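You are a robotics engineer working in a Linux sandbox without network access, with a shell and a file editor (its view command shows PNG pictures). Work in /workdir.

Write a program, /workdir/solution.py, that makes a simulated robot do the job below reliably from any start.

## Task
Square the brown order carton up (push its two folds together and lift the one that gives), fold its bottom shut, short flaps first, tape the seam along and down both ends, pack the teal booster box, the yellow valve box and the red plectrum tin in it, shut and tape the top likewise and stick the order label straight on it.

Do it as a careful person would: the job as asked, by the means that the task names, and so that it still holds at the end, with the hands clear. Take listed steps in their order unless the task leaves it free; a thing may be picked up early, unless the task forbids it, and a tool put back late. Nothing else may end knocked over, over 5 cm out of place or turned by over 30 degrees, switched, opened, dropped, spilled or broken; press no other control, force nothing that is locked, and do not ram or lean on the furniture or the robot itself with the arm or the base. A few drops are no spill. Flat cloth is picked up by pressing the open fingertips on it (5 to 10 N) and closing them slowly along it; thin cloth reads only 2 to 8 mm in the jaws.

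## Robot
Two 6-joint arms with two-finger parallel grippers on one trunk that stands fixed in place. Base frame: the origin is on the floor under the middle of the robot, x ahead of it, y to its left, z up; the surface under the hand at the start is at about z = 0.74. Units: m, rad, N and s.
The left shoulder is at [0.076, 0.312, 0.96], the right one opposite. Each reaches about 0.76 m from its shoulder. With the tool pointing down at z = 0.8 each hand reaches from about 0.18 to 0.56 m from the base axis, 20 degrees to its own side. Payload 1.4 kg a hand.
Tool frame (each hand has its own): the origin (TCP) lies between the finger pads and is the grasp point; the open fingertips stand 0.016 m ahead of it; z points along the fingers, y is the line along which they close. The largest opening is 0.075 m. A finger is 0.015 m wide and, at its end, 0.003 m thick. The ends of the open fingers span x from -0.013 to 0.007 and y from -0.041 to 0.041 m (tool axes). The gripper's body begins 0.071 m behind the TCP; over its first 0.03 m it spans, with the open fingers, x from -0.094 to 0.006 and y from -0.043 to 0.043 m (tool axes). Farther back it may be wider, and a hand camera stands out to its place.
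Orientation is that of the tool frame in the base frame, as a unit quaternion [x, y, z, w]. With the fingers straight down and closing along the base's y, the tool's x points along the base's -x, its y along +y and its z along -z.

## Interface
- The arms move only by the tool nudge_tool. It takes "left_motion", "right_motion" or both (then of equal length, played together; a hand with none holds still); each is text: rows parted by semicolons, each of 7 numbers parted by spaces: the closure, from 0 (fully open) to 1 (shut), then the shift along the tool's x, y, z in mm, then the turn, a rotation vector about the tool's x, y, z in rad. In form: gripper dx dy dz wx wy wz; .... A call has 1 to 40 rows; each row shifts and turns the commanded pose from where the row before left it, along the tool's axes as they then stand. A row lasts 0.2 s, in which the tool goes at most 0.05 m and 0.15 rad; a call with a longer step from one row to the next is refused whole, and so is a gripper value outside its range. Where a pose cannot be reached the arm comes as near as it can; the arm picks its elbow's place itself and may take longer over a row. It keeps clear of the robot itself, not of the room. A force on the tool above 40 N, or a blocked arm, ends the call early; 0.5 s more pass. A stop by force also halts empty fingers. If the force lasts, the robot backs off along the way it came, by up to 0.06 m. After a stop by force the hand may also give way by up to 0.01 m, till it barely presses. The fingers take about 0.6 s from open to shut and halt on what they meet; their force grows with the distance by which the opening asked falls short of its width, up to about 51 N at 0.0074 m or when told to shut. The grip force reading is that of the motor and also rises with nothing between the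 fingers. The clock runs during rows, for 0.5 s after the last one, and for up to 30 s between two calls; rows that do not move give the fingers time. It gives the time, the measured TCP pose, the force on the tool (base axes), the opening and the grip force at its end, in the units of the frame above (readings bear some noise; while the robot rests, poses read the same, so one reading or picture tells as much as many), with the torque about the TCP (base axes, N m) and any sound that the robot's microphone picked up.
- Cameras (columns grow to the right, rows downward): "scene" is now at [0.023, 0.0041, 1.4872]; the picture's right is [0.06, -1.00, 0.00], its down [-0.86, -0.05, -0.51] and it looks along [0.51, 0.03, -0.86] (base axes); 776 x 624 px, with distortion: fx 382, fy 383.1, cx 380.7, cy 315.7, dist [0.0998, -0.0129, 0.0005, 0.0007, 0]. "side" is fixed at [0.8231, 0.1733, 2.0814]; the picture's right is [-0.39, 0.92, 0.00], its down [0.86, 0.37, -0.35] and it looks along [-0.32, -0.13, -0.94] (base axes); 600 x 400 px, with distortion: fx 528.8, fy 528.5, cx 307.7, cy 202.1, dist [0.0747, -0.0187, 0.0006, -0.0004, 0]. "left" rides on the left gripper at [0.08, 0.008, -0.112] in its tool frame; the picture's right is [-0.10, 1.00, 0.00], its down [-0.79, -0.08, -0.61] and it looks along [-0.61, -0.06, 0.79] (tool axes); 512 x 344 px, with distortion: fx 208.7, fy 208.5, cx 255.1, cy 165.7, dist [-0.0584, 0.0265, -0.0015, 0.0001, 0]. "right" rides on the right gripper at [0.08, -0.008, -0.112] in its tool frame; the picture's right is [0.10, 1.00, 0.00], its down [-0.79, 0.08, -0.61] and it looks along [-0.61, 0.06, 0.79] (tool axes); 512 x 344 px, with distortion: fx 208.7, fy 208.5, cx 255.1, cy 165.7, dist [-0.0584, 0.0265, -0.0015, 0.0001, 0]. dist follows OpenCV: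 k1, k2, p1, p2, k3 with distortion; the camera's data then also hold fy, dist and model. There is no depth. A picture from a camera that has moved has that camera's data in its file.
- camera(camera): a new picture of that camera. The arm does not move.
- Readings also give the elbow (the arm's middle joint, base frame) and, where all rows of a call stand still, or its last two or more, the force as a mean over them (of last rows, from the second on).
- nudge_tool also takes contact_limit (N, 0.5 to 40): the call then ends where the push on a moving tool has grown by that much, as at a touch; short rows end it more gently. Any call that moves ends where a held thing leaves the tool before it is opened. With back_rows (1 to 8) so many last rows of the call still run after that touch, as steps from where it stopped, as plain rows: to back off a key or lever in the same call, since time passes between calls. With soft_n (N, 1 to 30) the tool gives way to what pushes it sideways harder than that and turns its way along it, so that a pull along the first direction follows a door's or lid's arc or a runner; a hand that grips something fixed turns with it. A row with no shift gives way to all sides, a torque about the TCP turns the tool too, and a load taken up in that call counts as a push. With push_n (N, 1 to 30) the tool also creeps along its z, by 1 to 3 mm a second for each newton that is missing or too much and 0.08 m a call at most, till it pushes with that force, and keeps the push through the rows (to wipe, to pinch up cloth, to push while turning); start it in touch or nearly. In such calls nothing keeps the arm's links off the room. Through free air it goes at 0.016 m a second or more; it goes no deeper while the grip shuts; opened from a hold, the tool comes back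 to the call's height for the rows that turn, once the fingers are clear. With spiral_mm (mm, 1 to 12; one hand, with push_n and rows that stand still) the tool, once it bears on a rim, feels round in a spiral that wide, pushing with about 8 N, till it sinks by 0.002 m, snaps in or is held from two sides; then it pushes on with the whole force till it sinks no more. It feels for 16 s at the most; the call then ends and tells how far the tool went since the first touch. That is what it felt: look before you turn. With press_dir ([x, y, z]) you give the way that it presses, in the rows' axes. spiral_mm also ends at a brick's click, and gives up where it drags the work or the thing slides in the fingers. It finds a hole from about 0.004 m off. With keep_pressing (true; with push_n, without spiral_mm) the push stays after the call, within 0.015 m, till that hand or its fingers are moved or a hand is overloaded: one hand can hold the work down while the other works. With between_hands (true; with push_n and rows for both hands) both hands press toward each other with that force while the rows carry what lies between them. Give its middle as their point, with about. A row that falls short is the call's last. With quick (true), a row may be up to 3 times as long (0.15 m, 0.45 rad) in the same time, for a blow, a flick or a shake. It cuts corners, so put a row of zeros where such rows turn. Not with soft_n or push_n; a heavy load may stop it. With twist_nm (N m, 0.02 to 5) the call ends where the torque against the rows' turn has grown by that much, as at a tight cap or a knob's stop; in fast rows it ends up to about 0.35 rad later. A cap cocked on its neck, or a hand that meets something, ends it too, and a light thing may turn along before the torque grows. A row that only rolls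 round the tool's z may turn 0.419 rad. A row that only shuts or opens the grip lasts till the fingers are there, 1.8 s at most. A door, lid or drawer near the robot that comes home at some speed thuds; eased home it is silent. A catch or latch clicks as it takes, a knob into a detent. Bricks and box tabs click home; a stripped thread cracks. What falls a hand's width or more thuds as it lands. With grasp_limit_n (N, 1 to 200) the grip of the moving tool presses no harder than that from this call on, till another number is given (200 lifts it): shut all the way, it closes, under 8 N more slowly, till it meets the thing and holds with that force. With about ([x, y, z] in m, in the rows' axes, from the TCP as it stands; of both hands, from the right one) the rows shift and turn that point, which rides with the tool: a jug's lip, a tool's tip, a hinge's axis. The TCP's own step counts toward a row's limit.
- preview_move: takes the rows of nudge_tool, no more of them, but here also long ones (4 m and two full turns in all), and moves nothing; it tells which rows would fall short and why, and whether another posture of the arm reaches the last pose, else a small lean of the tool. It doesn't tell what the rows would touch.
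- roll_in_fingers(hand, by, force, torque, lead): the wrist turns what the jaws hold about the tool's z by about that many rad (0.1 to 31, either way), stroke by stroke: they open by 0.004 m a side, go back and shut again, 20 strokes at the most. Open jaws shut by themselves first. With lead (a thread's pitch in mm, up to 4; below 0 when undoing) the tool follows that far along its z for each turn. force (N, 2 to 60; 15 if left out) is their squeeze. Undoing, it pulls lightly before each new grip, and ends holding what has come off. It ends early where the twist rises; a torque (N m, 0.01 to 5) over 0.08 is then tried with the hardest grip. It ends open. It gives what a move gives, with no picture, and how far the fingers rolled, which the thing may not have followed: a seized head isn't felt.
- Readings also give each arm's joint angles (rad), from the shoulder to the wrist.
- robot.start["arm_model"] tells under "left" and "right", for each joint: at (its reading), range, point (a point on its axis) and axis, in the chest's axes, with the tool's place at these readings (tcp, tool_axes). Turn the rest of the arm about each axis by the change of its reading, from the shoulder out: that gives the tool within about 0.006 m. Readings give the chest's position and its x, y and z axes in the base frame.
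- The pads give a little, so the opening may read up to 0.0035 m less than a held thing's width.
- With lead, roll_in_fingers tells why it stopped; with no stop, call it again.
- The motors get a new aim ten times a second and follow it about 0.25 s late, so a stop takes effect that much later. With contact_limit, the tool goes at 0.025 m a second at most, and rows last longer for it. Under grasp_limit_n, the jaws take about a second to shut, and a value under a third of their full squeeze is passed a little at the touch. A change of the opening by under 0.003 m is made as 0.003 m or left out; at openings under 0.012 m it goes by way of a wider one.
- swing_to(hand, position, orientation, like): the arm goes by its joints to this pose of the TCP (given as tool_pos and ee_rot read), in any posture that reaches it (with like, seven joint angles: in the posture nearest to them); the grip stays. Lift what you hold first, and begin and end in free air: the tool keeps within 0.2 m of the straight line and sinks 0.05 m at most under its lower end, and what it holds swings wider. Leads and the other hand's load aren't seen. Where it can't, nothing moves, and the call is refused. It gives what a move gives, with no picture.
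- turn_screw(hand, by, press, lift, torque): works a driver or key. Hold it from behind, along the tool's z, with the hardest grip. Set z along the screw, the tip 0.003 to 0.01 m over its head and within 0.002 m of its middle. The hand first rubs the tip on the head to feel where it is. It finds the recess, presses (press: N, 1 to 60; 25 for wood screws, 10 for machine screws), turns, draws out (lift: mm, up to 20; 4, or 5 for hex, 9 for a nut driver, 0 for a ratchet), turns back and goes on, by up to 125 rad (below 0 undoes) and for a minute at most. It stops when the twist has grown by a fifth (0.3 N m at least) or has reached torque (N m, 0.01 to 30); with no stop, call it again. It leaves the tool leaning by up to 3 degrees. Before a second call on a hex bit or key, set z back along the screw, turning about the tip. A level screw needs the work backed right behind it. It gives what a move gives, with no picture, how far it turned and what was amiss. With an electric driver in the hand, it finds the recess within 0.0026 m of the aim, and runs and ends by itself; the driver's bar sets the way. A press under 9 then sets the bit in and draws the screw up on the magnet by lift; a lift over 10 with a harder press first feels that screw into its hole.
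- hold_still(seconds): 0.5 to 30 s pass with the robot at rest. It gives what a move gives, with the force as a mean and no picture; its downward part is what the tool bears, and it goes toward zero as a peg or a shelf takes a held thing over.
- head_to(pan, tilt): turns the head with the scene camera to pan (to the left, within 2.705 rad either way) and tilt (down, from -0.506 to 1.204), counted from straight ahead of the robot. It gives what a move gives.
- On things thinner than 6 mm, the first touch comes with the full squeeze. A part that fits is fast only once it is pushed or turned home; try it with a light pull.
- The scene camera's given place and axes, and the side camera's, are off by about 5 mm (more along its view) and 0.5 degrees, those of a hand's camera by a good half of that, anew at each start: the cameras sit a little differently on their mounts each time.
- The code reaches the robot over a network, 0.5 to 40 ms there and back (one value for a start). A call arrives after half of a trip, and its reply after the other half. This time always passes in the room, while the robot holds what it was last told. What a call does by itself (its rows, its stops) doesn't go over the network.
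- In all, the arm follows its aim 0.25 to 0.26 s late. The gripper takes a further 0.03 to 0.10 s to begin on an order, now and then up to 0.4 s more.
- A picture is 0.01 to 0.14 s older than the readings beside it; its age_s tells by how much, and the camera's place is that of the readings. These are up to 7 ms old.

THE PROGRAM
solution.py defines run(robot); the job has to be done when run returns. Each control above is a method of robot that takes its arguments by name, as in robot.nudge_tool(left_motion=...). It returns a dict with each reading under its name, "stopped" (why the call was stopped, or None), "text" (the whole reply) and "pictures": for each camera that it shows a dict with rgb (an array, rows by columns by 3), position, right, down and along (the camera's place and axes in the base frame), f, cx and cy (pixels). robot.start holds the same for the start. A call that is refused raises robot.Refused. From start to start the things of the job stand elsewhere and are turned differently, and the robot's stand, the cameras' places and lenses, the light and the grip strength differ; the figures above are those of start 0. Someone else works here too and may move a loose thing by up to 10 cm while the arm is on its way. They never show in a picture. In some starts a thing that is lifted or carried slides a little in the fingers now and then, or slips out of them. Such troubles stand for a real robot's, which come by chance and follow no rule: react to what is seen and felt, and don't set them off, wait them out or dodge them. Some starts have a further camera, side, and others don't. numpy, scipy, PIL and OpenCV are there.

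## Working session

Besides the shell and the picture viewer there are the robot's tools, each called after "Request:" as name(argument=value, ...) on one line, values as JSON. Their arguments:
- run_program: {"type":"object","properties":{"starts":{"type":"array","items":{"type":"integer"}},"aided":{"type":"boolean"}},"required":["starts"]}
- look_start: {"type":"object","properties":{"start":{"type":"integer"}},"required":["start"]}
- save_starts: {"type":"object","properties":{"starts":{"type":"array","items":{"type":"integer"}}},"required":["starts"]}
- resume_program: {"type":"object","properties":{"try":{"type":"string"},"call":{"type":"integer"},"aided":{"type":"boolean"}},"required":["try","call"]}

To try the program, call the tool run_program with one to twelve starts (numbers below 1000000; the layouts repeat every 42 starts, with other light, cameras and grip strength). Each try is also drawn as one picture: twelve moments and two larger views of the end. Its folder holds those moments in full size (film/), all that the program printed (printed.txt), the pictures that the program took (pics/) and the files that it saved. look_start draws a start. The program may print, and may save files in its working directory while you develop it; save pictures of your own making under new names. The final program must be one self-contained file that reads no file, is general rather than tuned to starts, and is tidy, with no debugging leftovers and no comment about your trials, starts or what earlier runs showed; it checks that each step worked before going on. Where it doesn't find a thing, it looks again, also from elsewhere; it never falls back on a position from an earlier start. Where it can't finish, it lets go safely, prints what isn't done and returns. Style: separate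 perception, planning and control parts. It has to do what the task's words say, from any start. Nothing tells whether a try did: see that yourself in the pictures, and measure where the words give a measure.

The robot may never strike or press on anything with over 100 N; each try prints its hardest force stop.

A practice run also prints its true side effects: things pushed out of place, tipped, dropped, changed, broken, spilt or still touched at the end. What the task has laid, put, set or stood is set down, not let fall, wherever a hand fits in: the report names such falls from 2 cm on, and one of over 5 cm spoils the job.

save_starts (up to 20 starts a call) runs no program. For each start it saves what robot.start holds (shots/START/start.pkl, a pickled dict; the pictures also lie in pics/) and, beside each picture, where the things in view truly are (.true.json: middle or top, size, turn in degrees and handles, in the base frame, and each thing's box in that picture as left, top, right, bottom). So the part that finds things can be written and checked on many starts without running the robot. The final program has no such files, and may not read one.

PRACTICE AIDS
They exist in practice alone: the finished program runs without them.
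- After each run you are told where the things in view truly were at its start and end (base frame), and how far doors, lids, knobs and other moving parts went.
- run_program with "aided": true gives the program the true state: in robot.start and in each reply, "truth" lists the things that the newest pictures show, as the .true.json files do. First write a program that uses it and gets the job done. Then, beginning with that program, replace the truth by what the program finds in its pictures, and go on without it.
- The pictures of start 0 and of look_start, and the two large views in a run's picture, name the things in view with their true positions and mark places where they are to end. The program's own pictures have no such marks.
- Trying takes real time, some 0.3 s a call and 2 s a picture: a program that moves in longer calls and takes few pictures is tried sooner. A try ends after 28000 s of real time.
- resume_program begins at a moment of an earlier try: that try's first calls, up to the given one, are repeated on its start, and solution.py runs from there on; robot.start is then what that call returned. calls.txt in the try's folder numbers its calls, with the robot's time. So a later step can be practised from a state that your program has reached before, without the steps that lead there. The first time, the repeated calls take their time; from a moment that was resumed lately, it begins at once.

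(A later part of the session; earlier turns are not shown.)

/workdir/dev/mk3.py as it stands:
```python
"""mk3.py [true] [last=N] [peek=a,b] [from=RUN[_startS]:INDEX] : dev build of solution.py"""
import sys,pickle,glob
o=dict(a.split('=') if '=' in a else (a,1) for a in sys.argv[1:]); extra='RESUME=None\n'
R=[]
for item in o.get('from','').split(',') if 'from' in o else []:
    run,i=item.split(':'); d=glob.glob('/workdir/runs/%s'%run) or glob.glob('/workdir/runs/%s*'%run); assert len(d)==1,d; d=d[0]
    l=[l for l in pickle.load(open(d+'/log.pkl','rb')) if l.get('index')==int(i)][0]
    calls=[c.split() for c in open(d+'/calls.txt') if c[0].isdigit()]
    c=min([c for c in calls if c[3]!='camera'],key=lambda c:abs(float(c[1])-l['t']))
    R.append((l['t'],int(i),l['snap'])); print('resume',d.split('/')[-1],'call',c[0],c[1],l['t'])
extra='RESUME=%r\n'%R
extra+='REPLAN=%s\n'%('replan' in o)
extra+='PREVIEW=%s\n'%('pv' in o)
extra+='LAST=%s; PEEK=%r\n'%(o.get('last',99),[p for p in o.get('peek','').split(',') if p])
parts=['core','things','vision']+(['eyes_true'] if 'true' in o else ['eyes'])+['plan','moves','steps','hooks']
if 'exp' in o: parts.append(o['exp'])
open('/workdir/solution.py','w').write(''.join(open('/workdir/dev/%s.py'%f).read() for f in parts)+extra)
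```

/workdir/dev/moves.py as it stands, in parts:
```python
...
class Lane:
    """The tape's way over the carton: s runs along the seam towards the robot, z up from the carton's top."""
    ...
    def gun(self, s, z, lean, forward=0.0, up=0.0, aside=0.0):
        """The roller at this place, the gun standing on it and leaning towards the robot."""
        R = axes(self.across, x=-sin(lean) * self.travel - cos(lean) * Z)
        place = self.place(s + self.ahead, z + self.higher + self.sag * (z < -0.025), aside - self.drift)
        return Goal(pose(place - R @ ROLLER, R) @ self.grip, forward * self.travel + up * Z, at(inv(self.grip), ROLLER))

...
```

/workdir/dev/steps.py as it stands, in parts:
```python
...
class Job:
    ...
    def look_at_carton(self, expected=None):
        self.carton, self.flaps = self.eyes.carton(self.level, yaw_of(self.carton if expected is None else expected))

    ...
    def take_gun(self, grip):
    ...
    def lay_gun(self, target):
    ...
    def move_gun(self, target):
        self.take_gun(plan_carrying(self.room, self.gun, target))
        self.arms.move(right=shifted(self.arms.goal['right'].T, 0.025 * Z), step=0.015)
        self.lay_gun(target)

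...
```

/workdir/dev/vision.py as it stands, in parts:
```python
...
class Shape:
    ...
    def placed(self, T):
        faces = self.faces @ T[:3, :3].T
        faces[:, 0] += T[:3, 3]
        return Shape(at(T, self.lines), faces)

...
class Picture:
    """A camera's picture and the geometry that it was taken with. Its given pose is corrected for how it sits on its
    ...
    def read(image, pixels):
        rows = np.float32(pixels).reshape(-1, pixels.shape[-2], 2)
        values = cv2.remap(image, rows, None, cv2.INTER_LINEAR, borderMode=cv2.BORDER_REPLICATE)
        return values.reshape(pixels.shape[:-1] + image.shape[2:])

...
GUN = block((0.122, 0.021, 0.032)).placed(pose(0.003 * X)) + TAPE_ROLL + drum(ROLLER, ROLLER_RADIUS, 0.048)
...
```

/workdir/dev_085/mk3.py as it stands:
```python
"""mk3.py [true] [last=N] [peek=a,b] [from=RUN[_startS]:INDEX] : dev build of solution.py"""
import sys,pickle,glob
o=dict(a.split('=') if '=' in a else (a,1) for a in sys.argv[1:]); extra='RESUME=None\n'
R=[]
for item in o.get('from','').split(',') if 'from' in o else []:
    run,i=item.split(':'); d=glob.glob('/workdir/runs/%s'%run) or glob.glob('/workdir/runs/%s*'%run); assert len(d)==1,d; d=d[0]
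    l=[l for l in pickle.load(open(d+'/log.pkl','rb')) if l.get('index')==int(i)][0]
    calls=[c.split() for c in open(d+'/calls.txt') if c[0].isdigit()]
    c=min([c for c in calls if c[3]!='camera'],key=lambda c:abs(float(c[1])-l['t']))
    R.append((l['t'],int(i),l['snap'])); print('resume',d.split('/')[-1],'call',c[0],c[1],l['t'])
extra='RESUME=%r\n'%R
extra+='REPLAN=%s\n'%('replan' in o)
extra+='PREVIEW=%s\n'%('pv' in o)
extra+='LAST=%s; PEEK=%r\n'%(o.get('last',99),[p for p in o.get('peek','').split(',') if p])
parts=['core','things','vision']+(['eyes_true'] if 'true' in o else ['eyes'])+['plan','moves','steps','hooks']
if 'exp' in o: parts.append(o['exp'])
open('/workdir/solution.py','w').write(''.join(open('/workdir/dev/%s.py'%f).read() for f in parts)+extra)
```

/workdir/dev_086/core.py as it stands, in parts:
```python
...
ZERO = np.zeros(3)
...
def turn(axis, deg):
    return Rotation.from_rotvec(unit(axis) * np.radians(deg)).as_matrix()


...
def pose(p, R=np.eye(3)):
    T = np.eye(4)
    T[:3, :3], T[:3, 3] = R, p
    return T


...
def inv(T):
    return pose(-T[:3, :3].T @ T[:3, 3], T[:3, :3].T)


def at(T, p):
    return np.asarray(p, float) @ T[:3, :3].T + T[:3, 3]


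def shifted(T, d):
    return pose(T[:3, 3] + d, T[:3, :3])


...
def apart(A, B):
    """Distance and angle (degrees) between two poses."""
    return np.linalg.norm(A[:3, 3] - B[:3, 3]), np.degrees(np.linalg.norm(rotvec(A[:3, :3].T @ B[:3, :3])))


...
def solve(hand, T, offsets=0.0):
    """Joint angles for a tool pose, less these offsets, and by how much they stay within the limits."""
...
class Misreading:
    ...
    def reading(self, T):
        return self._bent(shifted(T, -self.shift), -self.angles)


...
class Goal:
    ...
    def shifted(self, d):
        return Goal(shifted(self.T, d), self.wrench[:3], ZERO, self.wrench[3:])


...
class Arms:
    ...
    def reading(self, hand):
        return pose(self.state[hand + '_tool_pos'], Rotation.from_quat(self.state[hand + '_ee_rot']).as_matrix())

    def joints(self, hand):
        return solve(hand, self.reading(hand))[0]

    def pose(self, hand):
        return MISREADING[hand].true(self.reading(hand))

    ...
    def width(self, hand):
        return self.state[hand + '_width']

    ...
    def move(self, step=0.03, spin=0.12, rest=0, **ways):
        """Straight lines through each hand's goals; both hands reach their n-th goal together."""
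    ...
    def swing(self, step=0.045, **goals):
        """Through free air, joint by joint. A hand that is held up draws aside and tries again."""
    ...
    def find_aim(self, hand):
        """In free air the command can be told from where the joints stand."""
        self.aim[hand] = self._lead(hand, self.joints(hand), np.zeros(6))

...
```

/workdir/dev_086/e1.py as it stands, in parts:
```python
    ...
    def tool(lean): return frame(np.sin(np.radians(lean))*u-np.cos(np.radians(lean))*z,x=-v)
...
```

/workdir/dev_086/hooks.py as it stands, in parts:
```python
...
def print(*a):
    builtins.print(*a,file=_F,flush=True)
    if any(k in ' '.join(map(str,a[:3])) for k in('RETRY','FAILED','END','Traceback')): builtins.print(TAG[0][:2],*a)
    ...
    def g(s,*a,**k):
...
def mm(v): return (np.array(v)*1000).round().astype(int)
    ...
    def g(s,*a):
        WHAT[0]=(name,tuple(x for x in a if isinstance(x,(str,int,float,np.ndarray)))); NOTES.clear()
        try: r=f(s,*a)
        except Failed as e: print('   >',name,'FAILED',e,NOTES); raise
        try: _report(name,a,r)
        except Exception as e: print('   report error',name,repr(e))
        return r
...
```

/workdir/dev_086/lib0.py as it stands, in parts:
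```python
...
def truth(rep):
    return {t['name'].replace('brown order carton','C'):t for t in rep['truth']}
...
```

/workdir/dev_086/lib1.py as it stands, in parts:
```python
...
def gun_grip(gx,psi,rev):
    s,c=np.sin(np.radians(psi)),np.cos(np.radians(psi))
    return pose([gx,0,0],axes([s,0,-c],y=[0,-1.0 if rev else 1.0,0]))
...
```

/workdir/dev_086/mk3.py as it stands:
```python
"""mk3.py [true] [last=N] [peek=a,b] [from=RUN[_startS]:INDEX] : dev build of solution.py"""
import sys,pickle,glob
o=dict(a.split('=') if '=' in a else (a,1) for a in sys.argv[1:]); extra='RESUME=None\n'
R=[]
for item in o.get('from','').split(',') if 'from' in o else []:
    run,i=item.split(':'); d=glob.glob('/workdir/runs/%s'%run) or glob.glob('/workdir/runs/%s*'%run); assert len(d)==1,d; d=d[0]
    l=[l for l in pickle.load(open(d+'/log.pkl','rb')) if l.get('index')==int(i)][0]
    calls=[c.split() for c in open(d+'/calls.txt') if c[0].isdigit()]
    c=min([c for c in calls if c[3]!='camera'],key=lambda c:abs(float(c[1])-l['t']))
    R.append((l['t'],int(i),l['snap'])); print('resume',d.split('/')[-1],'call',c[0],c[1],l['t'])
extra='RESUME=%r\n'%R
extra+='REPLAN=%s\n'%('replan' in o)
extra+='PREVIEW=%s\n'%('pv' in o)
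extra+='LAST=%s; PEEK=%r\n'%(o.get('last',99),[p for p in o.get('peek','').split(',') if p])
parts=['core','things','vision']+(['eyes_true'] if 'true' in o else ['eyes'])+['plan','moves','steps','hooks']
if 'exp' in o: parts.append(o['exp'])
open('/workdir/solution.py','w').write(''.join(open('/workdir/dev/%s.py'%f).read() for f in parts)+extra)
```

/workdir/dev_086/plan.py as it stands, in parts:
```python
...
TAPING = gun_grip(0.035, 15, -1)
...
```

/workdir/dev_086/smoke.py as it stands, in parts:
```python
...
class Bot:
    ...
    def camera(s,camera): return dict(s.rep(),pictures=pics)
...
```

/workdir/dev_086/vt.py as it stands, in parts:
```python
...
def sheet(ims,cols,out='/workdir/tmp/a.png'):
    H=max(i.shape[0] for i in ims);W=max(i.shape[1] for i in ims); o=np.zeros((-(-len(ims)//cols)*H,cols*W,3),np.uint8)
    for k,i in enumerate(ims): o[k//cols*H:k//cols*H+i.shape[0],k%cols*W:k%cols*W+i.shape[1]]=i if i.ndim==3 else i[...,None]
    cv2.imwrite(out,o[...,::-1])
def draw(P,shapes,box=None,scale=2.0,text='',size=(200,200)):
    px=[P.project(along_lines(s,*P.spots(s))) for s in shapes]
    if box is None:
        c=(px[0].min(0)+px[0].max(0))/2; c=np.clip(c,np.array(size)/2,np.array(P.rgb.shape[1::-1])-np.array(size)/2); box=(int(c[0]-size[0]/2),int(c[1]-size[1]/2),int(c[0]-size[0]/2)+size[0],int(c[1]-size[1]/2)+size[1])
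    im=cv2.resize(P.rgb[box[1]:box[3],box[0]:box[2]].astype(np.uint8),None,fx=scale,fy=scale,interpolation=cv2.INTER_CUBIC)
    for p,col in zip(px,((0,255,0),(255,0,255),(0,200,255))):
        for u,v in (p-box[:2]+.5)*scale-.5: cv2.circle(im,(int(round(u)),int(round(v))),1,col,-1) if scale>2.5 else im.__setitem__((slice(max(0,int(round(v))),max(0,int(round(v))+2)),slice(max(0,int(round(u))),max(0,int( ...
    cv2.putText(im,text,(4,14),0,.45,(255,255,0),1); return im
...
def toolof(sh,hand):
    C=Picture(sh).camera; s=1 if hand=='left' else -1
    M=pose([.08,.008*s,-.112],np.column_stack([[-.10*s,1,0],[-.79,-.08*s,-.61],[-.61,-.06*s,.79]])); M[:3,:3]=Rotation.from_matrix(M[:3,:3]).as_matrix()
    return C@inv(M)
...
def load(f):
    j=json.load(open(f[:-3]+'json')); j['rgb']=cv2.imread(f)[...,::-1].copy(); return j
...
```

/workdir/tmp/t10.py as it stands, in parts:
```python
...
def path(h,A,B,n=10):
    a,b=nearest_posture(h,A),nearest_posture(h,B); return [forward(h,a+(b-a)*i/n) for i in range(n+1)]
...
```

View /workdir/runs/087_start24/film.png

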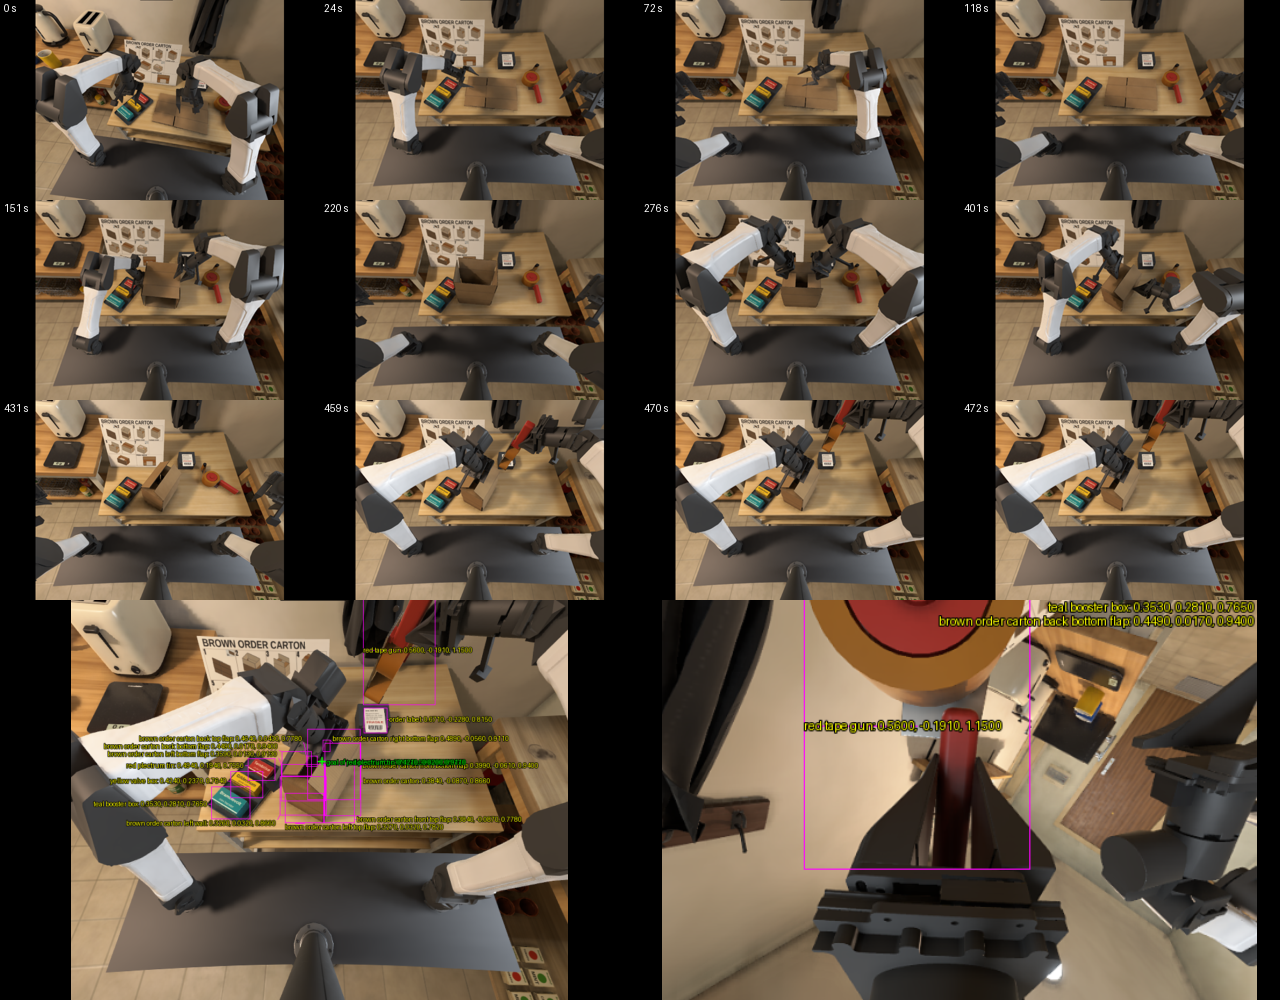

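```bash
cd /workdir && grep -E "^(tape|wait|zero|lead|up|back|forth)" runs/087_start24/detail.txt | sed 's/stopped in row/ROW/; s/(right hand).*measured one//' | cut -c1-330; grep -E "^   (top|higher|ahead)|held_gun" runs/086_start{0,14,15,16,21}/detail.txt | cut -c1-140 | head -30
```

```text
tape 454.2 ROW 29  [ 0.003 -0.3    0.     1.894  0.253  0.763 -0.634] [-0.4, 0.0, -2.5] [-0.06, -0.01, 0.02] aim-read [0. 0. 0. 0. 0. 0.] handle [ 0.451 -0.192  1.167] [[0.454, -0.182, 1.168]] roller [ 0.474 -0.22   0.932] [ 0.512 -0.157  0.939]
wait 456.8 None [ 0.003 -0.295  0.     1.894  0.278  0.768 -0.632] [-0.4, -0.7, -2.5] [-0.08, -0.03, 0.06] aim-read [ 0.001 -0.006 -0.    -0.024 -0.003 -0.002] handle [ 0.451 -0.193  1.161] [[0.454, -0.182, 1.163]] roller [ 0.466 -0.221  0.926] [ 0.506 -0.159  0.932]
zero rows 458.9 None [ 0.003 -0.295  0.     1.894  0.278  0.77  -0.632] [-0.9, -1.7, -1.4] [-0.06, 0.02, 0.04] aim-read [ 0.    -0.007  0.    -0.026 -0.003 -0.001] handle [ 0.451 -0.192  1.161] [[0.454, -0.182, 1.163]] roller [ 0.465 -0.221  0.925] [ 0.505 -0.159  0.932]
lead 461.2 ROW 6  [ 0.002 -0.29   0.     1.897  0.281  0.775 -0.628] [-0.9, -0.3, -2.5] [-0.09, 0.02, 0.07] aim-read [0. 0. 0. 0. 0. 0.] handle [ 0.452 -0.193  1.157] [[0.455, -0.183, 1.158]] roller [ 0.463 -0.222  0.921] [ 0.502 -0.159  0.926]
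up 462.4 None [ 0.003 -0.269  0.     1.698  0.34   0.77  -0.641] [-1.0, 0.7, -7.1] [-0.02, 0.12, -0.14] aim-read [ 0.001  0.006 -0.042 -0.006 -0.029 -0.029] handle [ 0.454 -0.193  1.222] [[0.458, -0.18, 1.222]] roller [ 0.496 -0.222  0.99 ] [ 0.527 -0.173  0.994]
zero rows 464.6 None [ 0.005 -0.269  0.     1.696  0.365  0.768 -0.641] [-1.4, -0.5, -9.3] [-0.05, 0.09, -0.15] aim-read [ 0.001  0.004 -0.037 -0.037 -0.027 -0.026] handle [ 0.452 -0.192  1.218] [[0.457, -0.18, 1.218]] roller [ 0.488 -0.222  0.985] [ 0.519 -0.174  0.988]
back 466.0 ROW 2  [ 0.002 -0.449  0.     1.817  0.482  0.763 -0.634] [-0.1, 0.0, -1.3] [-0.06, -0.02, 0.04] aim-read [0. 0. 0. 0. 0. 0.] handle [ 0.397 -0.193  1.206] [[0.401, -0.179, 1.206]] roller [ 0.418 -0.221  0.971] [ 0.45  -0.168  0.973]
zero rows 468.1 None [ 0.002 -0.447  0.     1.819  0.489  0.764 -0.632] [-0.2, -0.3, -1.2] [-0.07, -0.02, 0.05] aim-read [-0.     0.    -0.003 -0.005 -0.002 -0.003] handle [ 0.396 -0.193  1.204] [[0.401, -0.179, 1.205]] roller [ 0.416 -0.221  0.969] [ 0.446 -0.17   0.972]
forth 469.7 None [ 0.    -0.075  0.     1.511  0.339  0.761 -0.646] [-3.8, -0.3, -9.2] [0.0, 0.28, -0.07] aim-read [ 0.    -0.009 -0.003 -0.069 -0.022 -0.023] handle [ 0.504 -0.193  1.228] [[0.509, -0.18, 1.228]] roller [ 0.545 -0.222  0.996] [ 0.576 -0.171  1.   ]
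zero rows 471.9 None [ 0.    -0.075  0.     1.508  0.339  0.761 -0.646] [-4.8, 0.1, -9.8] [-0.02, 0.27, -0.16] aim-read [ 0.    -0.01   0.002 -0.07  -0.021 -0.021] handle [ 0.504 -0.193  1.23 ] [[0.509, -0.18, 1.23]] roller [ 0.547 -0.222  0.998] [ 0.576 -0.171  1.002]
runs/086_start0/detail.txt:   top 452.6 [-82  62   8] 2 F [-0.3 -1.3 -4.7] L [ -2   0 -19]
runs/086_start0/detail.txt:   higher -0.004
runs/086_start0/detail.txt:   > held_gun 455.3 [-3  1  4] err [-4 -1  4] 0.68
runs/086_start0/detail.txt:   ahead 0.0022
runs/086_start0/detail.txt:   > held_gun 491.6 [8 0 3] err [-2 -2 -1] 0.798
runs/086_start0/detail.txt:   top 953.9 [-78  65   5] 2 F [-0.4 -2.3 -5.6] L [ -2   0 -20]
runs/086_start0/detail.txt:   higher -0.0067
runs/086_start0/detail.txt:   > held_gun 956.4 [10 -3  7] err [ 9 -3  5] 0.595
runs/086_start0/detail.txt:   ahead -0.0115
runs/086_start0/detail.txt:   > held_gun 992.2 [-2 -1 -4] err [-4 -1  0] 0.86
runs/086_start14/detail.txt:   top 462.0 [-83  61  10] 2 F [-0.5 -1.9 -6.4] L [ -2   0 -20]
runs/086_start14/detail.txt:   higher -0.0015
runs/086_start14/detail.txt:   > held_gun 464.7 [-6  3  1] err [-6  3  3] 0.745
runs/086_start14/detail.txt:   ahead 0.0031
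runs/086_start14/detail.txt:   > held_gun 501.2 [ 9 -2  4] err [-1 -1 -1] 0.801
runs/086_start14/detail.txt:   top 954.5 [-82  60  10] 2 F [-0.5 -2.4 -7.2] L [ -2   1 -20]
runs/086_start14/detail.txt:   higher -0.0018
runs/086_start14/detail.txt:   > held_gun 957.3 [-6  3  2] err [-6  3  5] 0.726
runs/086_start14/detail.txt:   ahead 0.0023
runs/086_start14/detail.txt:   > held_gun 992.5 [ 9 -3  4] err [0 0 1] 0.89
runs/086_start15/detail.txt:   top 441.3 [-80  61   8] 2 F [-0.6 -1.1 -4.2] L [ -3   0 -19]
runs/086_start15/detail.txt:   higher -0.0039
runs/086_start15/detail.txt:   > held_gun 444.0 [0 8 4] err [-6  3  3] 0.692
runs/086_start15/detail.txt:   ahead 0.003
runs/086_start15/detail.txt:   > held_gun 478.2 [ 5 -3  3] err [-2  1 -1] 0.839
runs/086_start15/detail.txt:   top 912.9 [-80  61   5] 2 F [-0.5 -1.2 -3.8] L [ -3   0 -20]
runs/086_start15/detail.txt:   higher -0.007
runs/086_start15/detail.txt:   > held_gun 915.4 [ 1 10  7] err [-5  1  5] 0.716
runs/086_start15/detail.txt:   ahead 0.0
runs/086_start15/detail.txt:   > held_gun 949.4 [ 8 -3  2] err [-2  1  0] 0.888
```

```bash
cd /workdir && cat > tmp/t46.py <<'E'
exec(open('/workdir/dev/vt.py').read()); exec(open('/workdir/dev/plan.py').read())
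fs=sorted(glob.glob('/workdir/runs/087_start24/pics/*_right.png'),key=lambda f:int(os.path.basename(f).split('_')[0]))
L=[l for l in pickle.load(open('/workdir/runs/087_start24/log.pkl','rb')) if 'shot' in l]
mount=[l for l in L if l['cam']=='right'][-1]['mount']
sh=load(fs[-1]); P=Picture(sh,mount); tool=toolof(sh,'right'); G=tool@inv(TAPING)
ims=[draw(P,[GUN.placed(G),GUN.placed(G@pose(.035*X)@pose(ZERO,turn(Y,17))@pose(-.035*X))],box=(0,0,512,344),scale=1.3)]
fs=sorted(glob.glob('/workdir/runs/087_start24/pics/*_scene.png'),key=lambda f:int(os.path.basename(f).split('_')[0]))
ims.append(cv2.resize(load(fs[-7])['rgb'][0:344,200:712],None,fx=1.3,fy=1.3))
sheet(ims,2)
E
python3 tmp/t46.py; grep -h misreading runs/08[356]_*/detail.txt | cut -c17-120 | awk '{$1="";print}' | sort -k2 | head -70
```

```text
 right 0.612 [ 0.4 0.3 -0.4 1.9 2.1 1.3] [-2. -2. 1.] [-1. -0. 1.]
 left 0.62 [ 0.7 -0.3 -0.4 2.2 1.9 -0.8] [ 1. 2. -3.] [1. 6. 7.]
 right 0.633 [-0.5 -0.3 -0.2 -1.6 -1.1 -0.1] [-1. -1. -3.] [ 1. 3. -4.]
 right 0.636 [-0.7 0.8 -0.3 4.5 -0.2 1.6] [-8. 4. 3.] [ 1. 3. -11.]
 right 0.642 [ 0.9 -0.4 0.6 -1.5 1.7 -1. ] [ 2. -2. -2.] [3. 3. 4.]
 right 0.644 [ 0.4 0.1 -0.1 1.7 1.9 1.2] [ 1. -2. -1.] [-2. 0. -0.]
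 right 0.646 [ 0.1 0. 0.3 1.7 1.6 -1. ] [-3. -1. 0.] [-2. 4. 0.]
 right 0.649 [-0.7 -0. 0.4 -1.5 -0.6 0. ] [-6. 0. -2.] [ 3. 5. -4.]
 left 0.658 [-0.1 0.2 0.4 0.9 -0.7 -3.2] [ 2. 3. -3.] [-1. 1. 3.]
 left 0.66 [ 0.3 0.6 0.3 0.9 -0.2 6.5] [ 4. 1. -2.] [1. 1. 1.]
 right 0.672 [-0.4 0.1 -0.1 1.7 0.2 3. ] [-4. -2. -1.] [ 1. 5. -1.]
 left 0.674 [-0.2 -1. 0. 3.6 -0.2 0.6] [ 0. 0. -2.] [1. 0. 4.]
 left 0.684 [-0.3 0.1 -0.2 -0.4 -0.8 1.2] [-2. 0. -4.] [ 1. 1. -2.]
 right 0.685 [ 0.2 0. 1.1 -2.5 1.2 3.2] [ 1. -2. 0.] [-1. 3. -2.]
 left 0.686 [-0.3 -0.1 -0.5 1.4 -1.4 1.3] [ 2. 2. -2.] [3. 1. 2.]
 right 0.687 [-0.3 0.2 -0.7 -2.5 -1.2 1.6] [ 0. -0. -3.] [-0. 2. -0.]
 right 0.689 [ 0.1 0. 0.7 0.6 1.1 -0.1] [-0. 3. 0.] [ 0. 3. -2.]
 left 0.691 [ 0.1 -0.2 0.4 -1.3 1.5 -0.2] [ 0. 3. -1.] [-1. 1. 5.]
 right 0.694 [ 0.1 -0.3 0.9 1.6 -0.4 0.6] [ 3. 0. -3.] [1. 1. 0.]
 left 0.694 [ 0.1 -0.7 0. 3.4 -1.2 0.5] [ 1. 3. -1.] [ 3. -2. 0.]
 left 0.694 [-0.1 -0.3 -0.1 3.5 -1.1 0.4] [ 1. 2. -2.] [ 3. -1. 1.]
 right 0.694 [-0.3 0.1 0.6 1.6 -0.2 0.6] [-0. 1. 0.] [2. 1. 0.]
 right 0.697 [-0.2 0.3 0.2 -2.2 -0.6 1. ] [-0. 1. -1.] [-1. 3. -1.]
 right 0.697 [-0.9 -0.2 -0.3 -4.2 -0.4 -0.3] [-5. -1. -1.] [-0. 2. -5.]
 right 0.699 [ 0.5 0.1 0.1 10.4 -2.3 -1.3] [-1. -2. -2.] [-1. 4. 1.]
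 left 0.704 [ 0.5 -0.2 1.1 3.7 -0.4 -0.9] [ 1. -0. -2.] [ 0. 2. -2.]
 right 0.704 [-0.3 -0.2 0.6 -0.8 -1.2 -2.5] [ 2. 0. -2.] [1. 4. 1.]
 right 0.708 [ 0.1 -0.6 0.8 3.9 0.2 -2.2] [-1. 0. -2.] [-1. 2. -4.]
 right 0.708 [-0.4 -0.4 0. 2.7 1.1 -2.9] [-4. 2. -1.] [-1. -1. -8.]
 right 0.71 [ 0.3 -0.5 0.8 0.9 0.2 -1.1] [ 0. -2. -2.] [-0. 1. -2.]
 left 0.712 [ 0. -0.3 0.1 2.2 0.5 -3. ] [ 0. 2. -1.] [4. 2. 1.]
 right 0.712 [ 0.1 0.3 -0.1 0.4 0.4 2. ] [-0. -1. 0.] [-0. 3. -6.]
 right 0.713 [ 0. -0.5 0.1 2.8 1.1 -2.9] [-2. 2. -1.] [-1. -1. -8.]
 left 0.713 [-0.4 -0.1 -0.5 -3.2 -1.5 -2.4] [-0. 5. -4.] [ 4. 3. -4.]
 right 0.714 [-0.4 -0.2 0.3 -1.3 -1.4 0.7] [-1. 1. -2.] [ 3. 3. -3.]
 left 0.714 [-0.9 0.1 -0.2 2.3 -3. 1.6] [-1. 2. -3.] [ 0. -1. -3.]
 right 0.717 [ 0.1 -0.4 0. 2.7 1. -2.9] [-2. 2. -1.] [-1. -1. -7.]
 left 0.721 [ 0.3 -0.5 -0.3 2.8 -1.1 -1.5] [2. 4. 1.] [ 1. 0. -4.]
 right 0.721 [-0.2 0.3 -0.5 -2.1 -0.1 -2.4] [ 1. -2. -2.] [2. 3. 1.]
 left 0.721 [-0.9 0.3 -0.2 2.3 -3. 1.5] [-0. 2. -3.] [-0. -1. -3.]
 right 0.722 [ 0.9 0.1 -0.8 -1. 2.5 4.2] [ 1. -0. -2.] [-1. -0. 2.]
 left 0.723 [ 0. -0.2 -0.4 0.6 -1.3 -2.2] [-0. 4. -0.] [ 0. 2. -4.]
 right 0.725 [ 0.6 -0.3 -0.6 -2.4 1.4 -1.8] [ 1. -1. -2.] [-0. 2. -4.]
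 right 0.728 [ 0.1 -0.1 -0.1 2.3 0.3 1.5] [-1. -1. -2.] [-1. 1. -3.]
 left 0.729 [-0. -0.2 -0.1 2.9 -1.1 2.7] [ 2. 1. -1.] [ 3. -1. 3.]
 right 0.73 [ 0.3 -0. -0.1 2.2 0.3 1.5] [ 0. -1. -2.] [-1. 1. -3.]
 left 0.731 [-0.6 -0.1 -0.5 0.7 -1.2 -2.1] [-2. 3. -1.] [ 0. 2. -4.]
 left 0.733 [ 0.6 -0.1 -0.2 0.2 2.1 -0.5] [ 0. 2. -3.] [ 1. 6. -6.]
 right 0.735 [ 0.5 -0.5 -0.3 -2.5 1.4 -1.8] [ 1. -2. -3.] [-0. 2. -5.]
 right 0.736 [ 0.5 -0.1 -0.2 -0.7 2. -0.6] [ 1. -1. -1.] [-5. 2. 4.]
 left 0.736 [-0.3 -0.5 -0.1 -3.7 -1.3 -1.9] [ 1. 3. -2.] [-3. 3. 6.]
 right 0.738 [ 0.1 -0.2 0.2 2.9 0.3 0.4] [-1. 1. -1.] [-2. 3. -6.]
 right 0.74 [-0.3 -0.2 -0.4 1.9 -0.2 4.8] [-1. 1. -2.] [ 0. 4. -1.]
 left 0.74 [-0.3 -0.4 -0.4 -0.1 -1.3 -1.9] [ 1. 2. -2.] [-1. 4. 2.]
 right 0.743 [ 0.6 -0.5 -0.4 -2.5 1.4 -1.7] [ 1. -2. -3.] [-0. 2. -4.]
 right 0.743 [-0.2 -0.4 -0.2 -4.4 -0.5 -0.2] [ 1. -3. -4.] [-0. 1. -5.]
 left 0.744 [-0.2 -0.1 0.1 2.3 -0.9 -0.5] [-0. 2. -2.] [1. 7. 2.]
 left 0.749 [-0.4 -0.4 0.3 -1.7 -0.7 1. ] [-2. 1. -1.] [ 4. 1. -3.]
 left 0.75 [ 0.8 -0.2 0.5 1.6 1.8 -3.1] [ 0. 3. -1.] [ 1. 0. -0.]
 left 0.76 [-0.3 -0.3 0.1 -1.7 -0.7 1.2] [-1. 2. -2.] [ 3. -0. -3.]
 left 0.767 [-0.1 -0. -0. 3.7 -1.5 1.4] [ 0. 3. -4.] [ 0. 4. -5.]
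 right 0.768 [-0.2 -0.6 0.9 2.4 -0.5 -2.4] [ 1. -0. -1.] [ 3. 4. -2.]
 left 0.772 [ 0.2 -0.2 -0.2 -0.2 1.1 2.4] [-1. 2. -1.] [ 2. 1. -1.]
 left 0.772 [ 0.2 -0.2 0.3 1. 1.1 -0. ] [-0. 1. -2.] [-1. 2. 2.]
 left 0.775 [ 0.1 -0.3 -0.1 -0.2 1.1 2.4] [-1. 3. -1.] [ 2. 1. -1.]
 left 0.78 [ 0.2 -0.2 -0.2 -0.3 1.1 2.4] [ 0. 3. -2.] [ 2. 0. -1.]
 left 0.788 [-0.4 -0.2 -0.4 -4.6 0.1 -0.3] [-1. 4. -2.] [3. 4. 1.]
 left 0.791 [-0.4 0.2 -0.5 -1.4 -1.5 3.9] [ 0. 1. -2.] [-1. 2. 3.]
 left 0.801 [ 0.1 -0.1 -0.4 -1.7 -1. -0.7] [ 1. 6. -3.] [ 2. -1. -0.]
 left 0.801 [ 0.4 -0.1 -0.1 -0.5 2.6 -2.5] [-1. 3. -1.] [0. 2. 3.]
```

View /workdir/tmp/a.png

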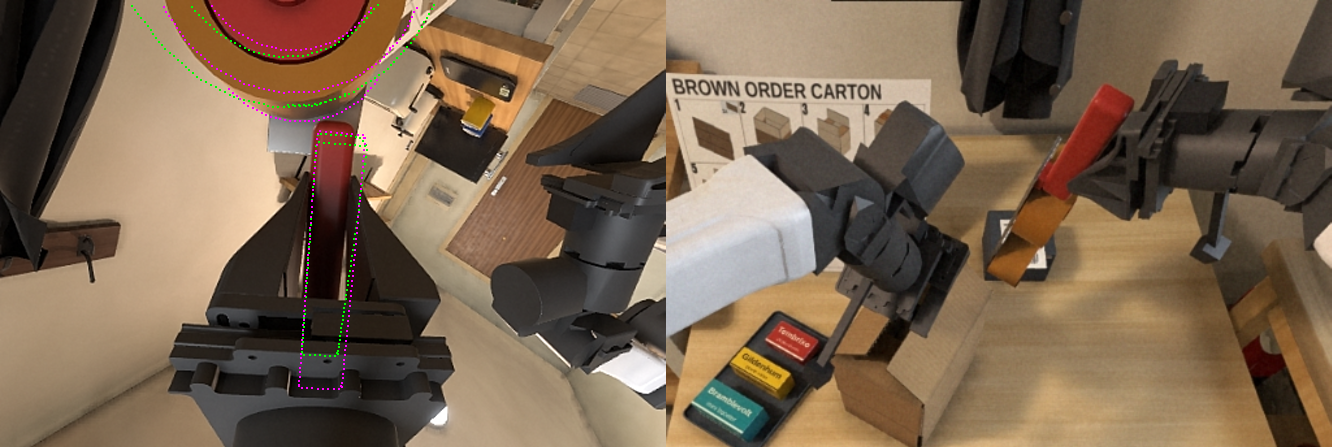

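```bash
cd /workdir && cat > dev/e41.py <<'E'
def experiment(job):
    A=job.arms
    def show(tag):
        s=A.state; T=truth(A.robot.camera(camera='right')); g=T.get('red tape gun',{})
        tool=A.pose('right'); G=tool@inv(job.gun_grip); o=''
        if g:
            d=tool[:3,:3].T@(np.array(g['centre'])-g['handles'][0][:3]); d0=inv(job.gun_grip)[:3,:3]@[.094,.017,0]
            o=(round(np.degrees(np.arctan2(d[2],abs(d[0]))-np.arctan2(d0[2],abs(d0[0]))),1),mm(at(inv(G),g['handles'][0][:3])))
        print(tag,s['t'],A.joints('right'),'aim-read',solve('right',A.aim['right'])[0]-A.joints('right'),np.round(apart(A.aim['right'],A.reading('right')),3),np.round(apart(A.aim['right'],tool),3),'turned',o,A.width('right'))
    def tr(tag,f):
        try: f()
        except Failed as e: print('FAILED',tag,e); A.find_aim('right')
        show(tag)
    job.gun=job.eyes.gun(); job.move_gun(job.parking); job.look_at_carton()
    lane=Lane(job.carton,job.level)
    for grip in (TAPING,TAPING,gun_grip(.05,15,-1),gun_grip(.035,32,-1)):
        job.take_gun(grip); lane.grip=grip; show('taken')
        tr('lifted',lambda:A.move(right=shifted(A.goal['right'].T,(job.level+.03)*Z),step=.02))
        tr('swung',lambda:A.swing(right=lane.gun(-0.16,0.06,20,aside=0.12),step=.025))
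        tr('near',lambda:A.move(right=lane.gun(-0.15,0.06,3,aside=.06),step=.015,rest=2))
        tr('away',lambda:A.swing(right=shifted(job.parking@job.gun_grip,job.level*Z),step=.025))
        job.lay_gun(job.parking)
E
python3 dev/mk3.py last=5 from=086_start24:5 exp=e41 && python3 dev/lint.py
```

```text
resume 086_start24 call 270 409.0 409.0
unknown attrs {'__dict__'}
unused ['PREVIEW'] []
```

Request:
resume_program(try="086_start24", call=270, aided=true)

```text
start 24: the program ran to its end; ended at 602 s after 161 calls; force stops 0; side effects: none; picture: runs/088_start24/film.png
truly, at the start (base frame, m): brown order carton middle [0.443, -0.028, 0.742], turned -96.0 degrees; teal booster box middle [0.353, 0.281, 0.765], turned -122.0 degrees; brown order carton inside top [0.399, -0.023, 0.818], turned -96.0 degrees; yellow valve box middle [0.424, 0.237, 0.764], turned -122.0 degrees; red plectrum tin middle [0.494, 0.194, 0.755], turned -122.0 degrees; order label middle [0.671, -0.228, 0.815], turned -91.0 degrees; brown order carton back bottom flap middle [0.34, -0.168, 0.751], turned to 0.0 degrees (shut 90.0, open 0.0); order tray middle [0.423, 0.238, 0.746], turned -122.0 degrees; brown order carton front bottom flap middle [0.355, -0.019, 0.742], turned to 0.0 degrees (shut 90.0, open 0.0); brown order carton right bottom flap middle [0.341, -0.204, 0.744], turned to -0.0 degrees (shut 90.0, open 0.0); brown order carton back wall middle [0.429, -0.177, 0.751], turned to 178.0 degrees (shut 90.0, open 0.0); brown order carton left bottom flap middle [0.362, 0.016, 0.748], turned to 0.0 degrees (shut 90.0, open 0.0); brown order carton left wall middle [0.447, 0.007, 0.748], turned to 2.0 degrees (shut 90.0, open 0.0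); brown order carton back top flap middle [0.517, -0.186, 0.751], turned to 0.0 degrees (shut 90.0, open 0.0); brown order carton front top flap middle [0.532, -0.037, 0.742], turned to 0.0 degrees (shut 90.0, open 0.0); brown order carton left top flap middle [0.531, -0.001, 0.748], turned to 0.0 degrees (shut 90.0, open 0.0)
truly, at the end (base frame, m): brown order carton middle [0.375, -0.093, 0.866], turned -32.0 degrees; teal booster box middle [0.353, 0.281, 0.765], turned -122.0 degrees; brown order carton inside top [0.416, -0.027, 0.911], turned -32.0 degrees; yellow valve box middle [0.424, 0.237, 0.764], turned -122.0 degrees; red plectrum tin middle [0.494, 0.194, 0.755], turned -122.0 degrees; order label middle [0.671, -0.228, 0.815], turned -91.0 degrees; cress seedling middle [0.25, -0.72, 0.913], turned 80.0 degrees; kitchen scale tare button middle [0.544, 0.545, 0.899], slid to -0.0 (shut 0.0, open 0.002); red tape gun middle [0.481, -0.42, 0.769], turned 48.0 degrees; moisture meter middle [-0.081, -0.718, 0.873], turned 170.0 degrees; order tray middle [0.423, 0.238, 0.746], turned -122.0 degrees; brown order carton front bottom flap middle [0.391, -0.067, 0.94], turned to 52.9 degrees (shut 90.0, open 0.0)
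truly, parts that move: brown order carton back bottom flap turns from 90 (shut) to 0 (open) degrees: 0 at the start, 0 to 53.1 on the way, 53.1 at the end; brown order carton front bottom flap turns from 90 (shut) to 0 (open) degrees: 0 at the start, 0 to 52.9 on the way, 52.9 at the end; brown order carton right bottom flap turns from 90 (shut) to 0 (open) degrees: -0 at the start, -0 to 93 on the way, 93 at the end; brown order carton back wall turns from 90 (shut) to 0 (open) degrees: 178 at the start, 92.6 to 178 on the way, 92.6 at the end; brown order carton left bottom flap turns from 90 (shut) to 0 (open) degrees: 0 at the start, 0 to 90 on the way, 90 at the end; brown order carton left wall turns from 90 (shut) to 0 (open) degrees: 2 at the start, 2 to 87.4 on the way, 87.4 at the end; brown order carton back top flap turns from 90 (shut) to 0 (open) degrees: 0 at the start, 0 to 0 on the way, 0 at the end; brown order carton front top flap turns from 90 (shut) to 0 (open) degrees: 0 at the start, 0 to 1.7 on the way, 1.7 at the end
ex FAILED swung stopped in row 29 (right hand): the arm was blocked; the commanded pose is now the measured one
ex FAILED swung stopped in row 29 (right hand): the arm was blocked; the commanded pose is now the measured one
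ex FAILED swung stopped in row 29 (right hand): the arm was blocked; the commanded pose is now the measured one
ex FAILED swung stopped in row 30 (right hand): the arm was blocked; the commanded pose is now the measured one
```

```bash
cd /workdir && grep -vE "^   (width|> gun |> carton)" runs/088_start24/detail.txt | sed 's/the commanded pose.*//' | cut -c1-250
```

```text
   > gun_at_hand 414.4 [ 408 -418  765] 1 err [ 6 -1 -4] 1 1.0 1.0 1.0
   > gun_at_hand 442.4 [ 461 -500  768] 45 err [ 5  2 -1] 1 1.0 1.0 1.0
taken 445.8 [-0.622  0.708  1.777  0.417  1.351  1.778] aim-read [ 0.007  0.018  0.009 -0.011 -0.012 -0.013] [0.011 1.551] [0.023 9.696] turned (np.float64(0.2), array([-4,  5,  0])) 0.0218
lifted 448.8 [-0.617  0.473  1.296  1.121  1.347  1.782] aim-read [ 0.003 -0.052 -0.025  0.014 -0.067 -0.007] [0.037 5.396] [ 0.054 14.095] turned (np.float64(1.0), array([-5,  6, -7])) 0.0218
  ! 455.6 stopped in row 29 (right hand): the arm was blocked; 
FAILED swung stopped in row 29 (right hand): the arm was blocked; 
swung 455.6 [-0.001 -0.276  1.757  0.35   0.749 -0.626] aim-read [ 0.    -0.022 -0.026 -0.09  -0.009 -0.023] [0.037 8.911] [ 0.082 18.669] turned (np.float64(-1.2), array([ 0, -2, -5])) 0.0218
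near 457.8 [ 0.03   0.083  1.445  0.351  0.725 -0.368] aim-read [ 0.008 -0.009 -0.103 -0.06  -0.049 -0.017] [ 0.06  11.131] [ 0.102 20.252] turned (np.float64(-0.5), array([ 0,  0, -3])) 0.0218
away 464.2 [-0.642  0.425  1.53   1.001  1.395  1.756] aim-read [ 0.013  0.02  -0.111  0.022 -0.086  0.035] [0.042 6.342] [ 0.052 14.353] turned (np.float64(0.7), array([-3,  6, -3])) 0.0218
   lost aim right (np.float64(0.019380173427803984), np.float64(4.7455213093321795))
   > gun_at_hand 483.7 [ 436 -494  767] 44 err [ 5  1 -2] 0 0.999 0.999 0.999
taken 487.2 [-0.644  0.653  1.899  0.355  1.353  1.755] aim-read [ 0.006  0.005  0.016 -0.005 -0.014 -0.005] [0.009 1.35 ] [0.026 9.66 ] turned (np.float64(-0.0), array([-5,  6,  4])) 0.0218
lifted 490.1 [-0.639  0.375  1.44   1.08   1.346  1.76 ] aim-read [ 0.    -0.055 -0.027  0.018 -0.067 -0.   ] [0.037 5.332] [ 0.054 14.117] turned (np.float64(1.0), array([-5,  6, -3])) 0.0218
  ! 497.0 stopped in row 29 (right hand): the arm was blocked; 
FAILED swung stopped in row 29 (right hand): the arm was blocked; 
swung 497.0 [-0.011 -0.28   1.762  0.349  0.73  -0.629] aim-read [ 0.    -0.021 -0.026 -0.089 -0.009 -0.023] [0.037 8.89 ] [ 0.081 18.63 ] turned (np.float64(-0.9), array([-1, -2, -1])) 0.0218
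near 499.2 [ 0.029  0.091  1.456  0.326  0.717 -0.359] aim-read [ 0.01  -0.018 -0.113 -0.035 -0.042 -0.026] [ 0.064 11.119] [ 0.106 20.306] turned (np.float64(-0.6), array([0, 0, 1])) 0.0218
away 505.6 [-0.639  0.43   1.527  1.002  1.396  1.757] aim-read [ 0.011  0.014 -0.108  0.021 -0.087  0.034] [0.043 6.471] [ 0.053 14.535] turned (np.float64(1.3), array([-3,  6,  1])) 0.0218
   lost aim right (np.float64(0.020714161329344977), np.float64(4.900039721902749))
   > gun_at_hand 525.9 [ 436 -493  767] 44 err [ 5  2 -2] 0 1.0 1.0 1.0
taken 529.7 [-0.601  0.662  1.893  0.341  1.348  1.802] aim-read [ 0.002  0.002  0.014 -0.    -0.007 -0.011] [0.008 1.114] [0.027 9.79 ] turned (np.float64(0.5), array([-8,  5,  5])) 0.0218
lifted 532.6 [-0.597  0.377  1.444  1.064  1.34   1.802] aim-read [-0.002 -0.051 -0.037  0.022 -0.053 -0.003] [0.037 4.867] [ 0.055 14.193] turned (np.float64(0.9), array([-7,  6, -1])) 0.0218
  ! 539.5 stopped in row 29 (right hand): the arm was blocked; 
FAILED swung stopped in row 29 (right hand): the arm was blocked; 
swung 539.5 [-0.008 -0.274  1.824  0.281  0.735 -0.633] aim-read [ 0.    -0.022 -0.026 -0.087 -0.009 -0.021] [0.037 8.672] [ 0.081 18.421] turned (np.float64(-0.9), array([-5, -3,  1])) 0.0218
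near 541.7 [ 0.03   0.07   1.528  0.279  0.724 -0.369] aim-read [ 0.007 -0.013 -0.106 -0.05  -0.05  -0.015] [ 0.062 10.896] [ 0.103 20.02 ] turned (np.float64(-0.3), array([-3, -1,  2])) 0.0218
away 547.9 [-0.602  0.437  1.507  1.003  1.394  1.794] aim-read [ 0.011  0.016 -0.129  0.013 -0.078  0.035] [0.05  7.163] [ 0.061 16.015] turned (np.float64(0.7), array([-6,  7,  1])) 0.0218
   lost aim right (np.float64(0.018661173999723127), np.float64(4.8584243716836335))
   > gun_at_hand 568.5 [ 432 -499  767] 43 err [ 4 -1 -2] 0 1.0 1.0 1.0
taken 572.3 [-0.764  0.716  1.939  0.257  1.049  1.657] aim-read [-0.002  0.014  0.016 -0.011 -0.009 -0.01 ] [0.01  0.997] [0.032 9.443] turned (np.float64(0.2), array([-4,  6,  0])) 0.0218
lifted 575.3 [-0.762  0.364  1.577  0.97   1.042  1.66 ] aim-read [-0.004 -0.056 -0.018  0.013 -0.079 -0.003] [0.037 5.713] [ 0.054 13.743] turned (np.float64(0.6), array([-6,  6, -5])) 0.0218
  ! 582.5 stopped in row 30 (right hand): the arm was blocked; 
FAILED swung stopped in row 30 (right hand): the arm was blocked; 
swung 582.5 [ 0.118 -0.124  1.427  0.779  1.063 -0.74 ] aim-read [ 0.    -0.022 -0.025 -0.088 -0.006 -0.021] [0.037 8.411] [ 0.078 18.481] turned (np.float64(-1.1), array([-5, -3, -3])) 0.0218
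near 584.6 [ 0.104  0.381  0.784  1.028  0.927 -0.587] aim-read [-0.002 -0.014 -0.091 -0.045 -0.047 -0.008] [0.049 9.187] [ 0.085 18.648] turned (np.float64(-2.0), array([10, -5, -4])) 0.0218
away 591.0 [-0.75   0.426  1.624  0.902  1.098  1.646] aim-read [ 0.02   0.019 -0.075 -0.026 -0.105  0.05 ] [0.041 7.218] [ 0.045 14.01 ] turned (np.float64(0.1), array([-5,  6, -4])) 0.0218
   lost aim right (np.float64(0.02028872282068571), np.float64(3.9185345842286847))
```

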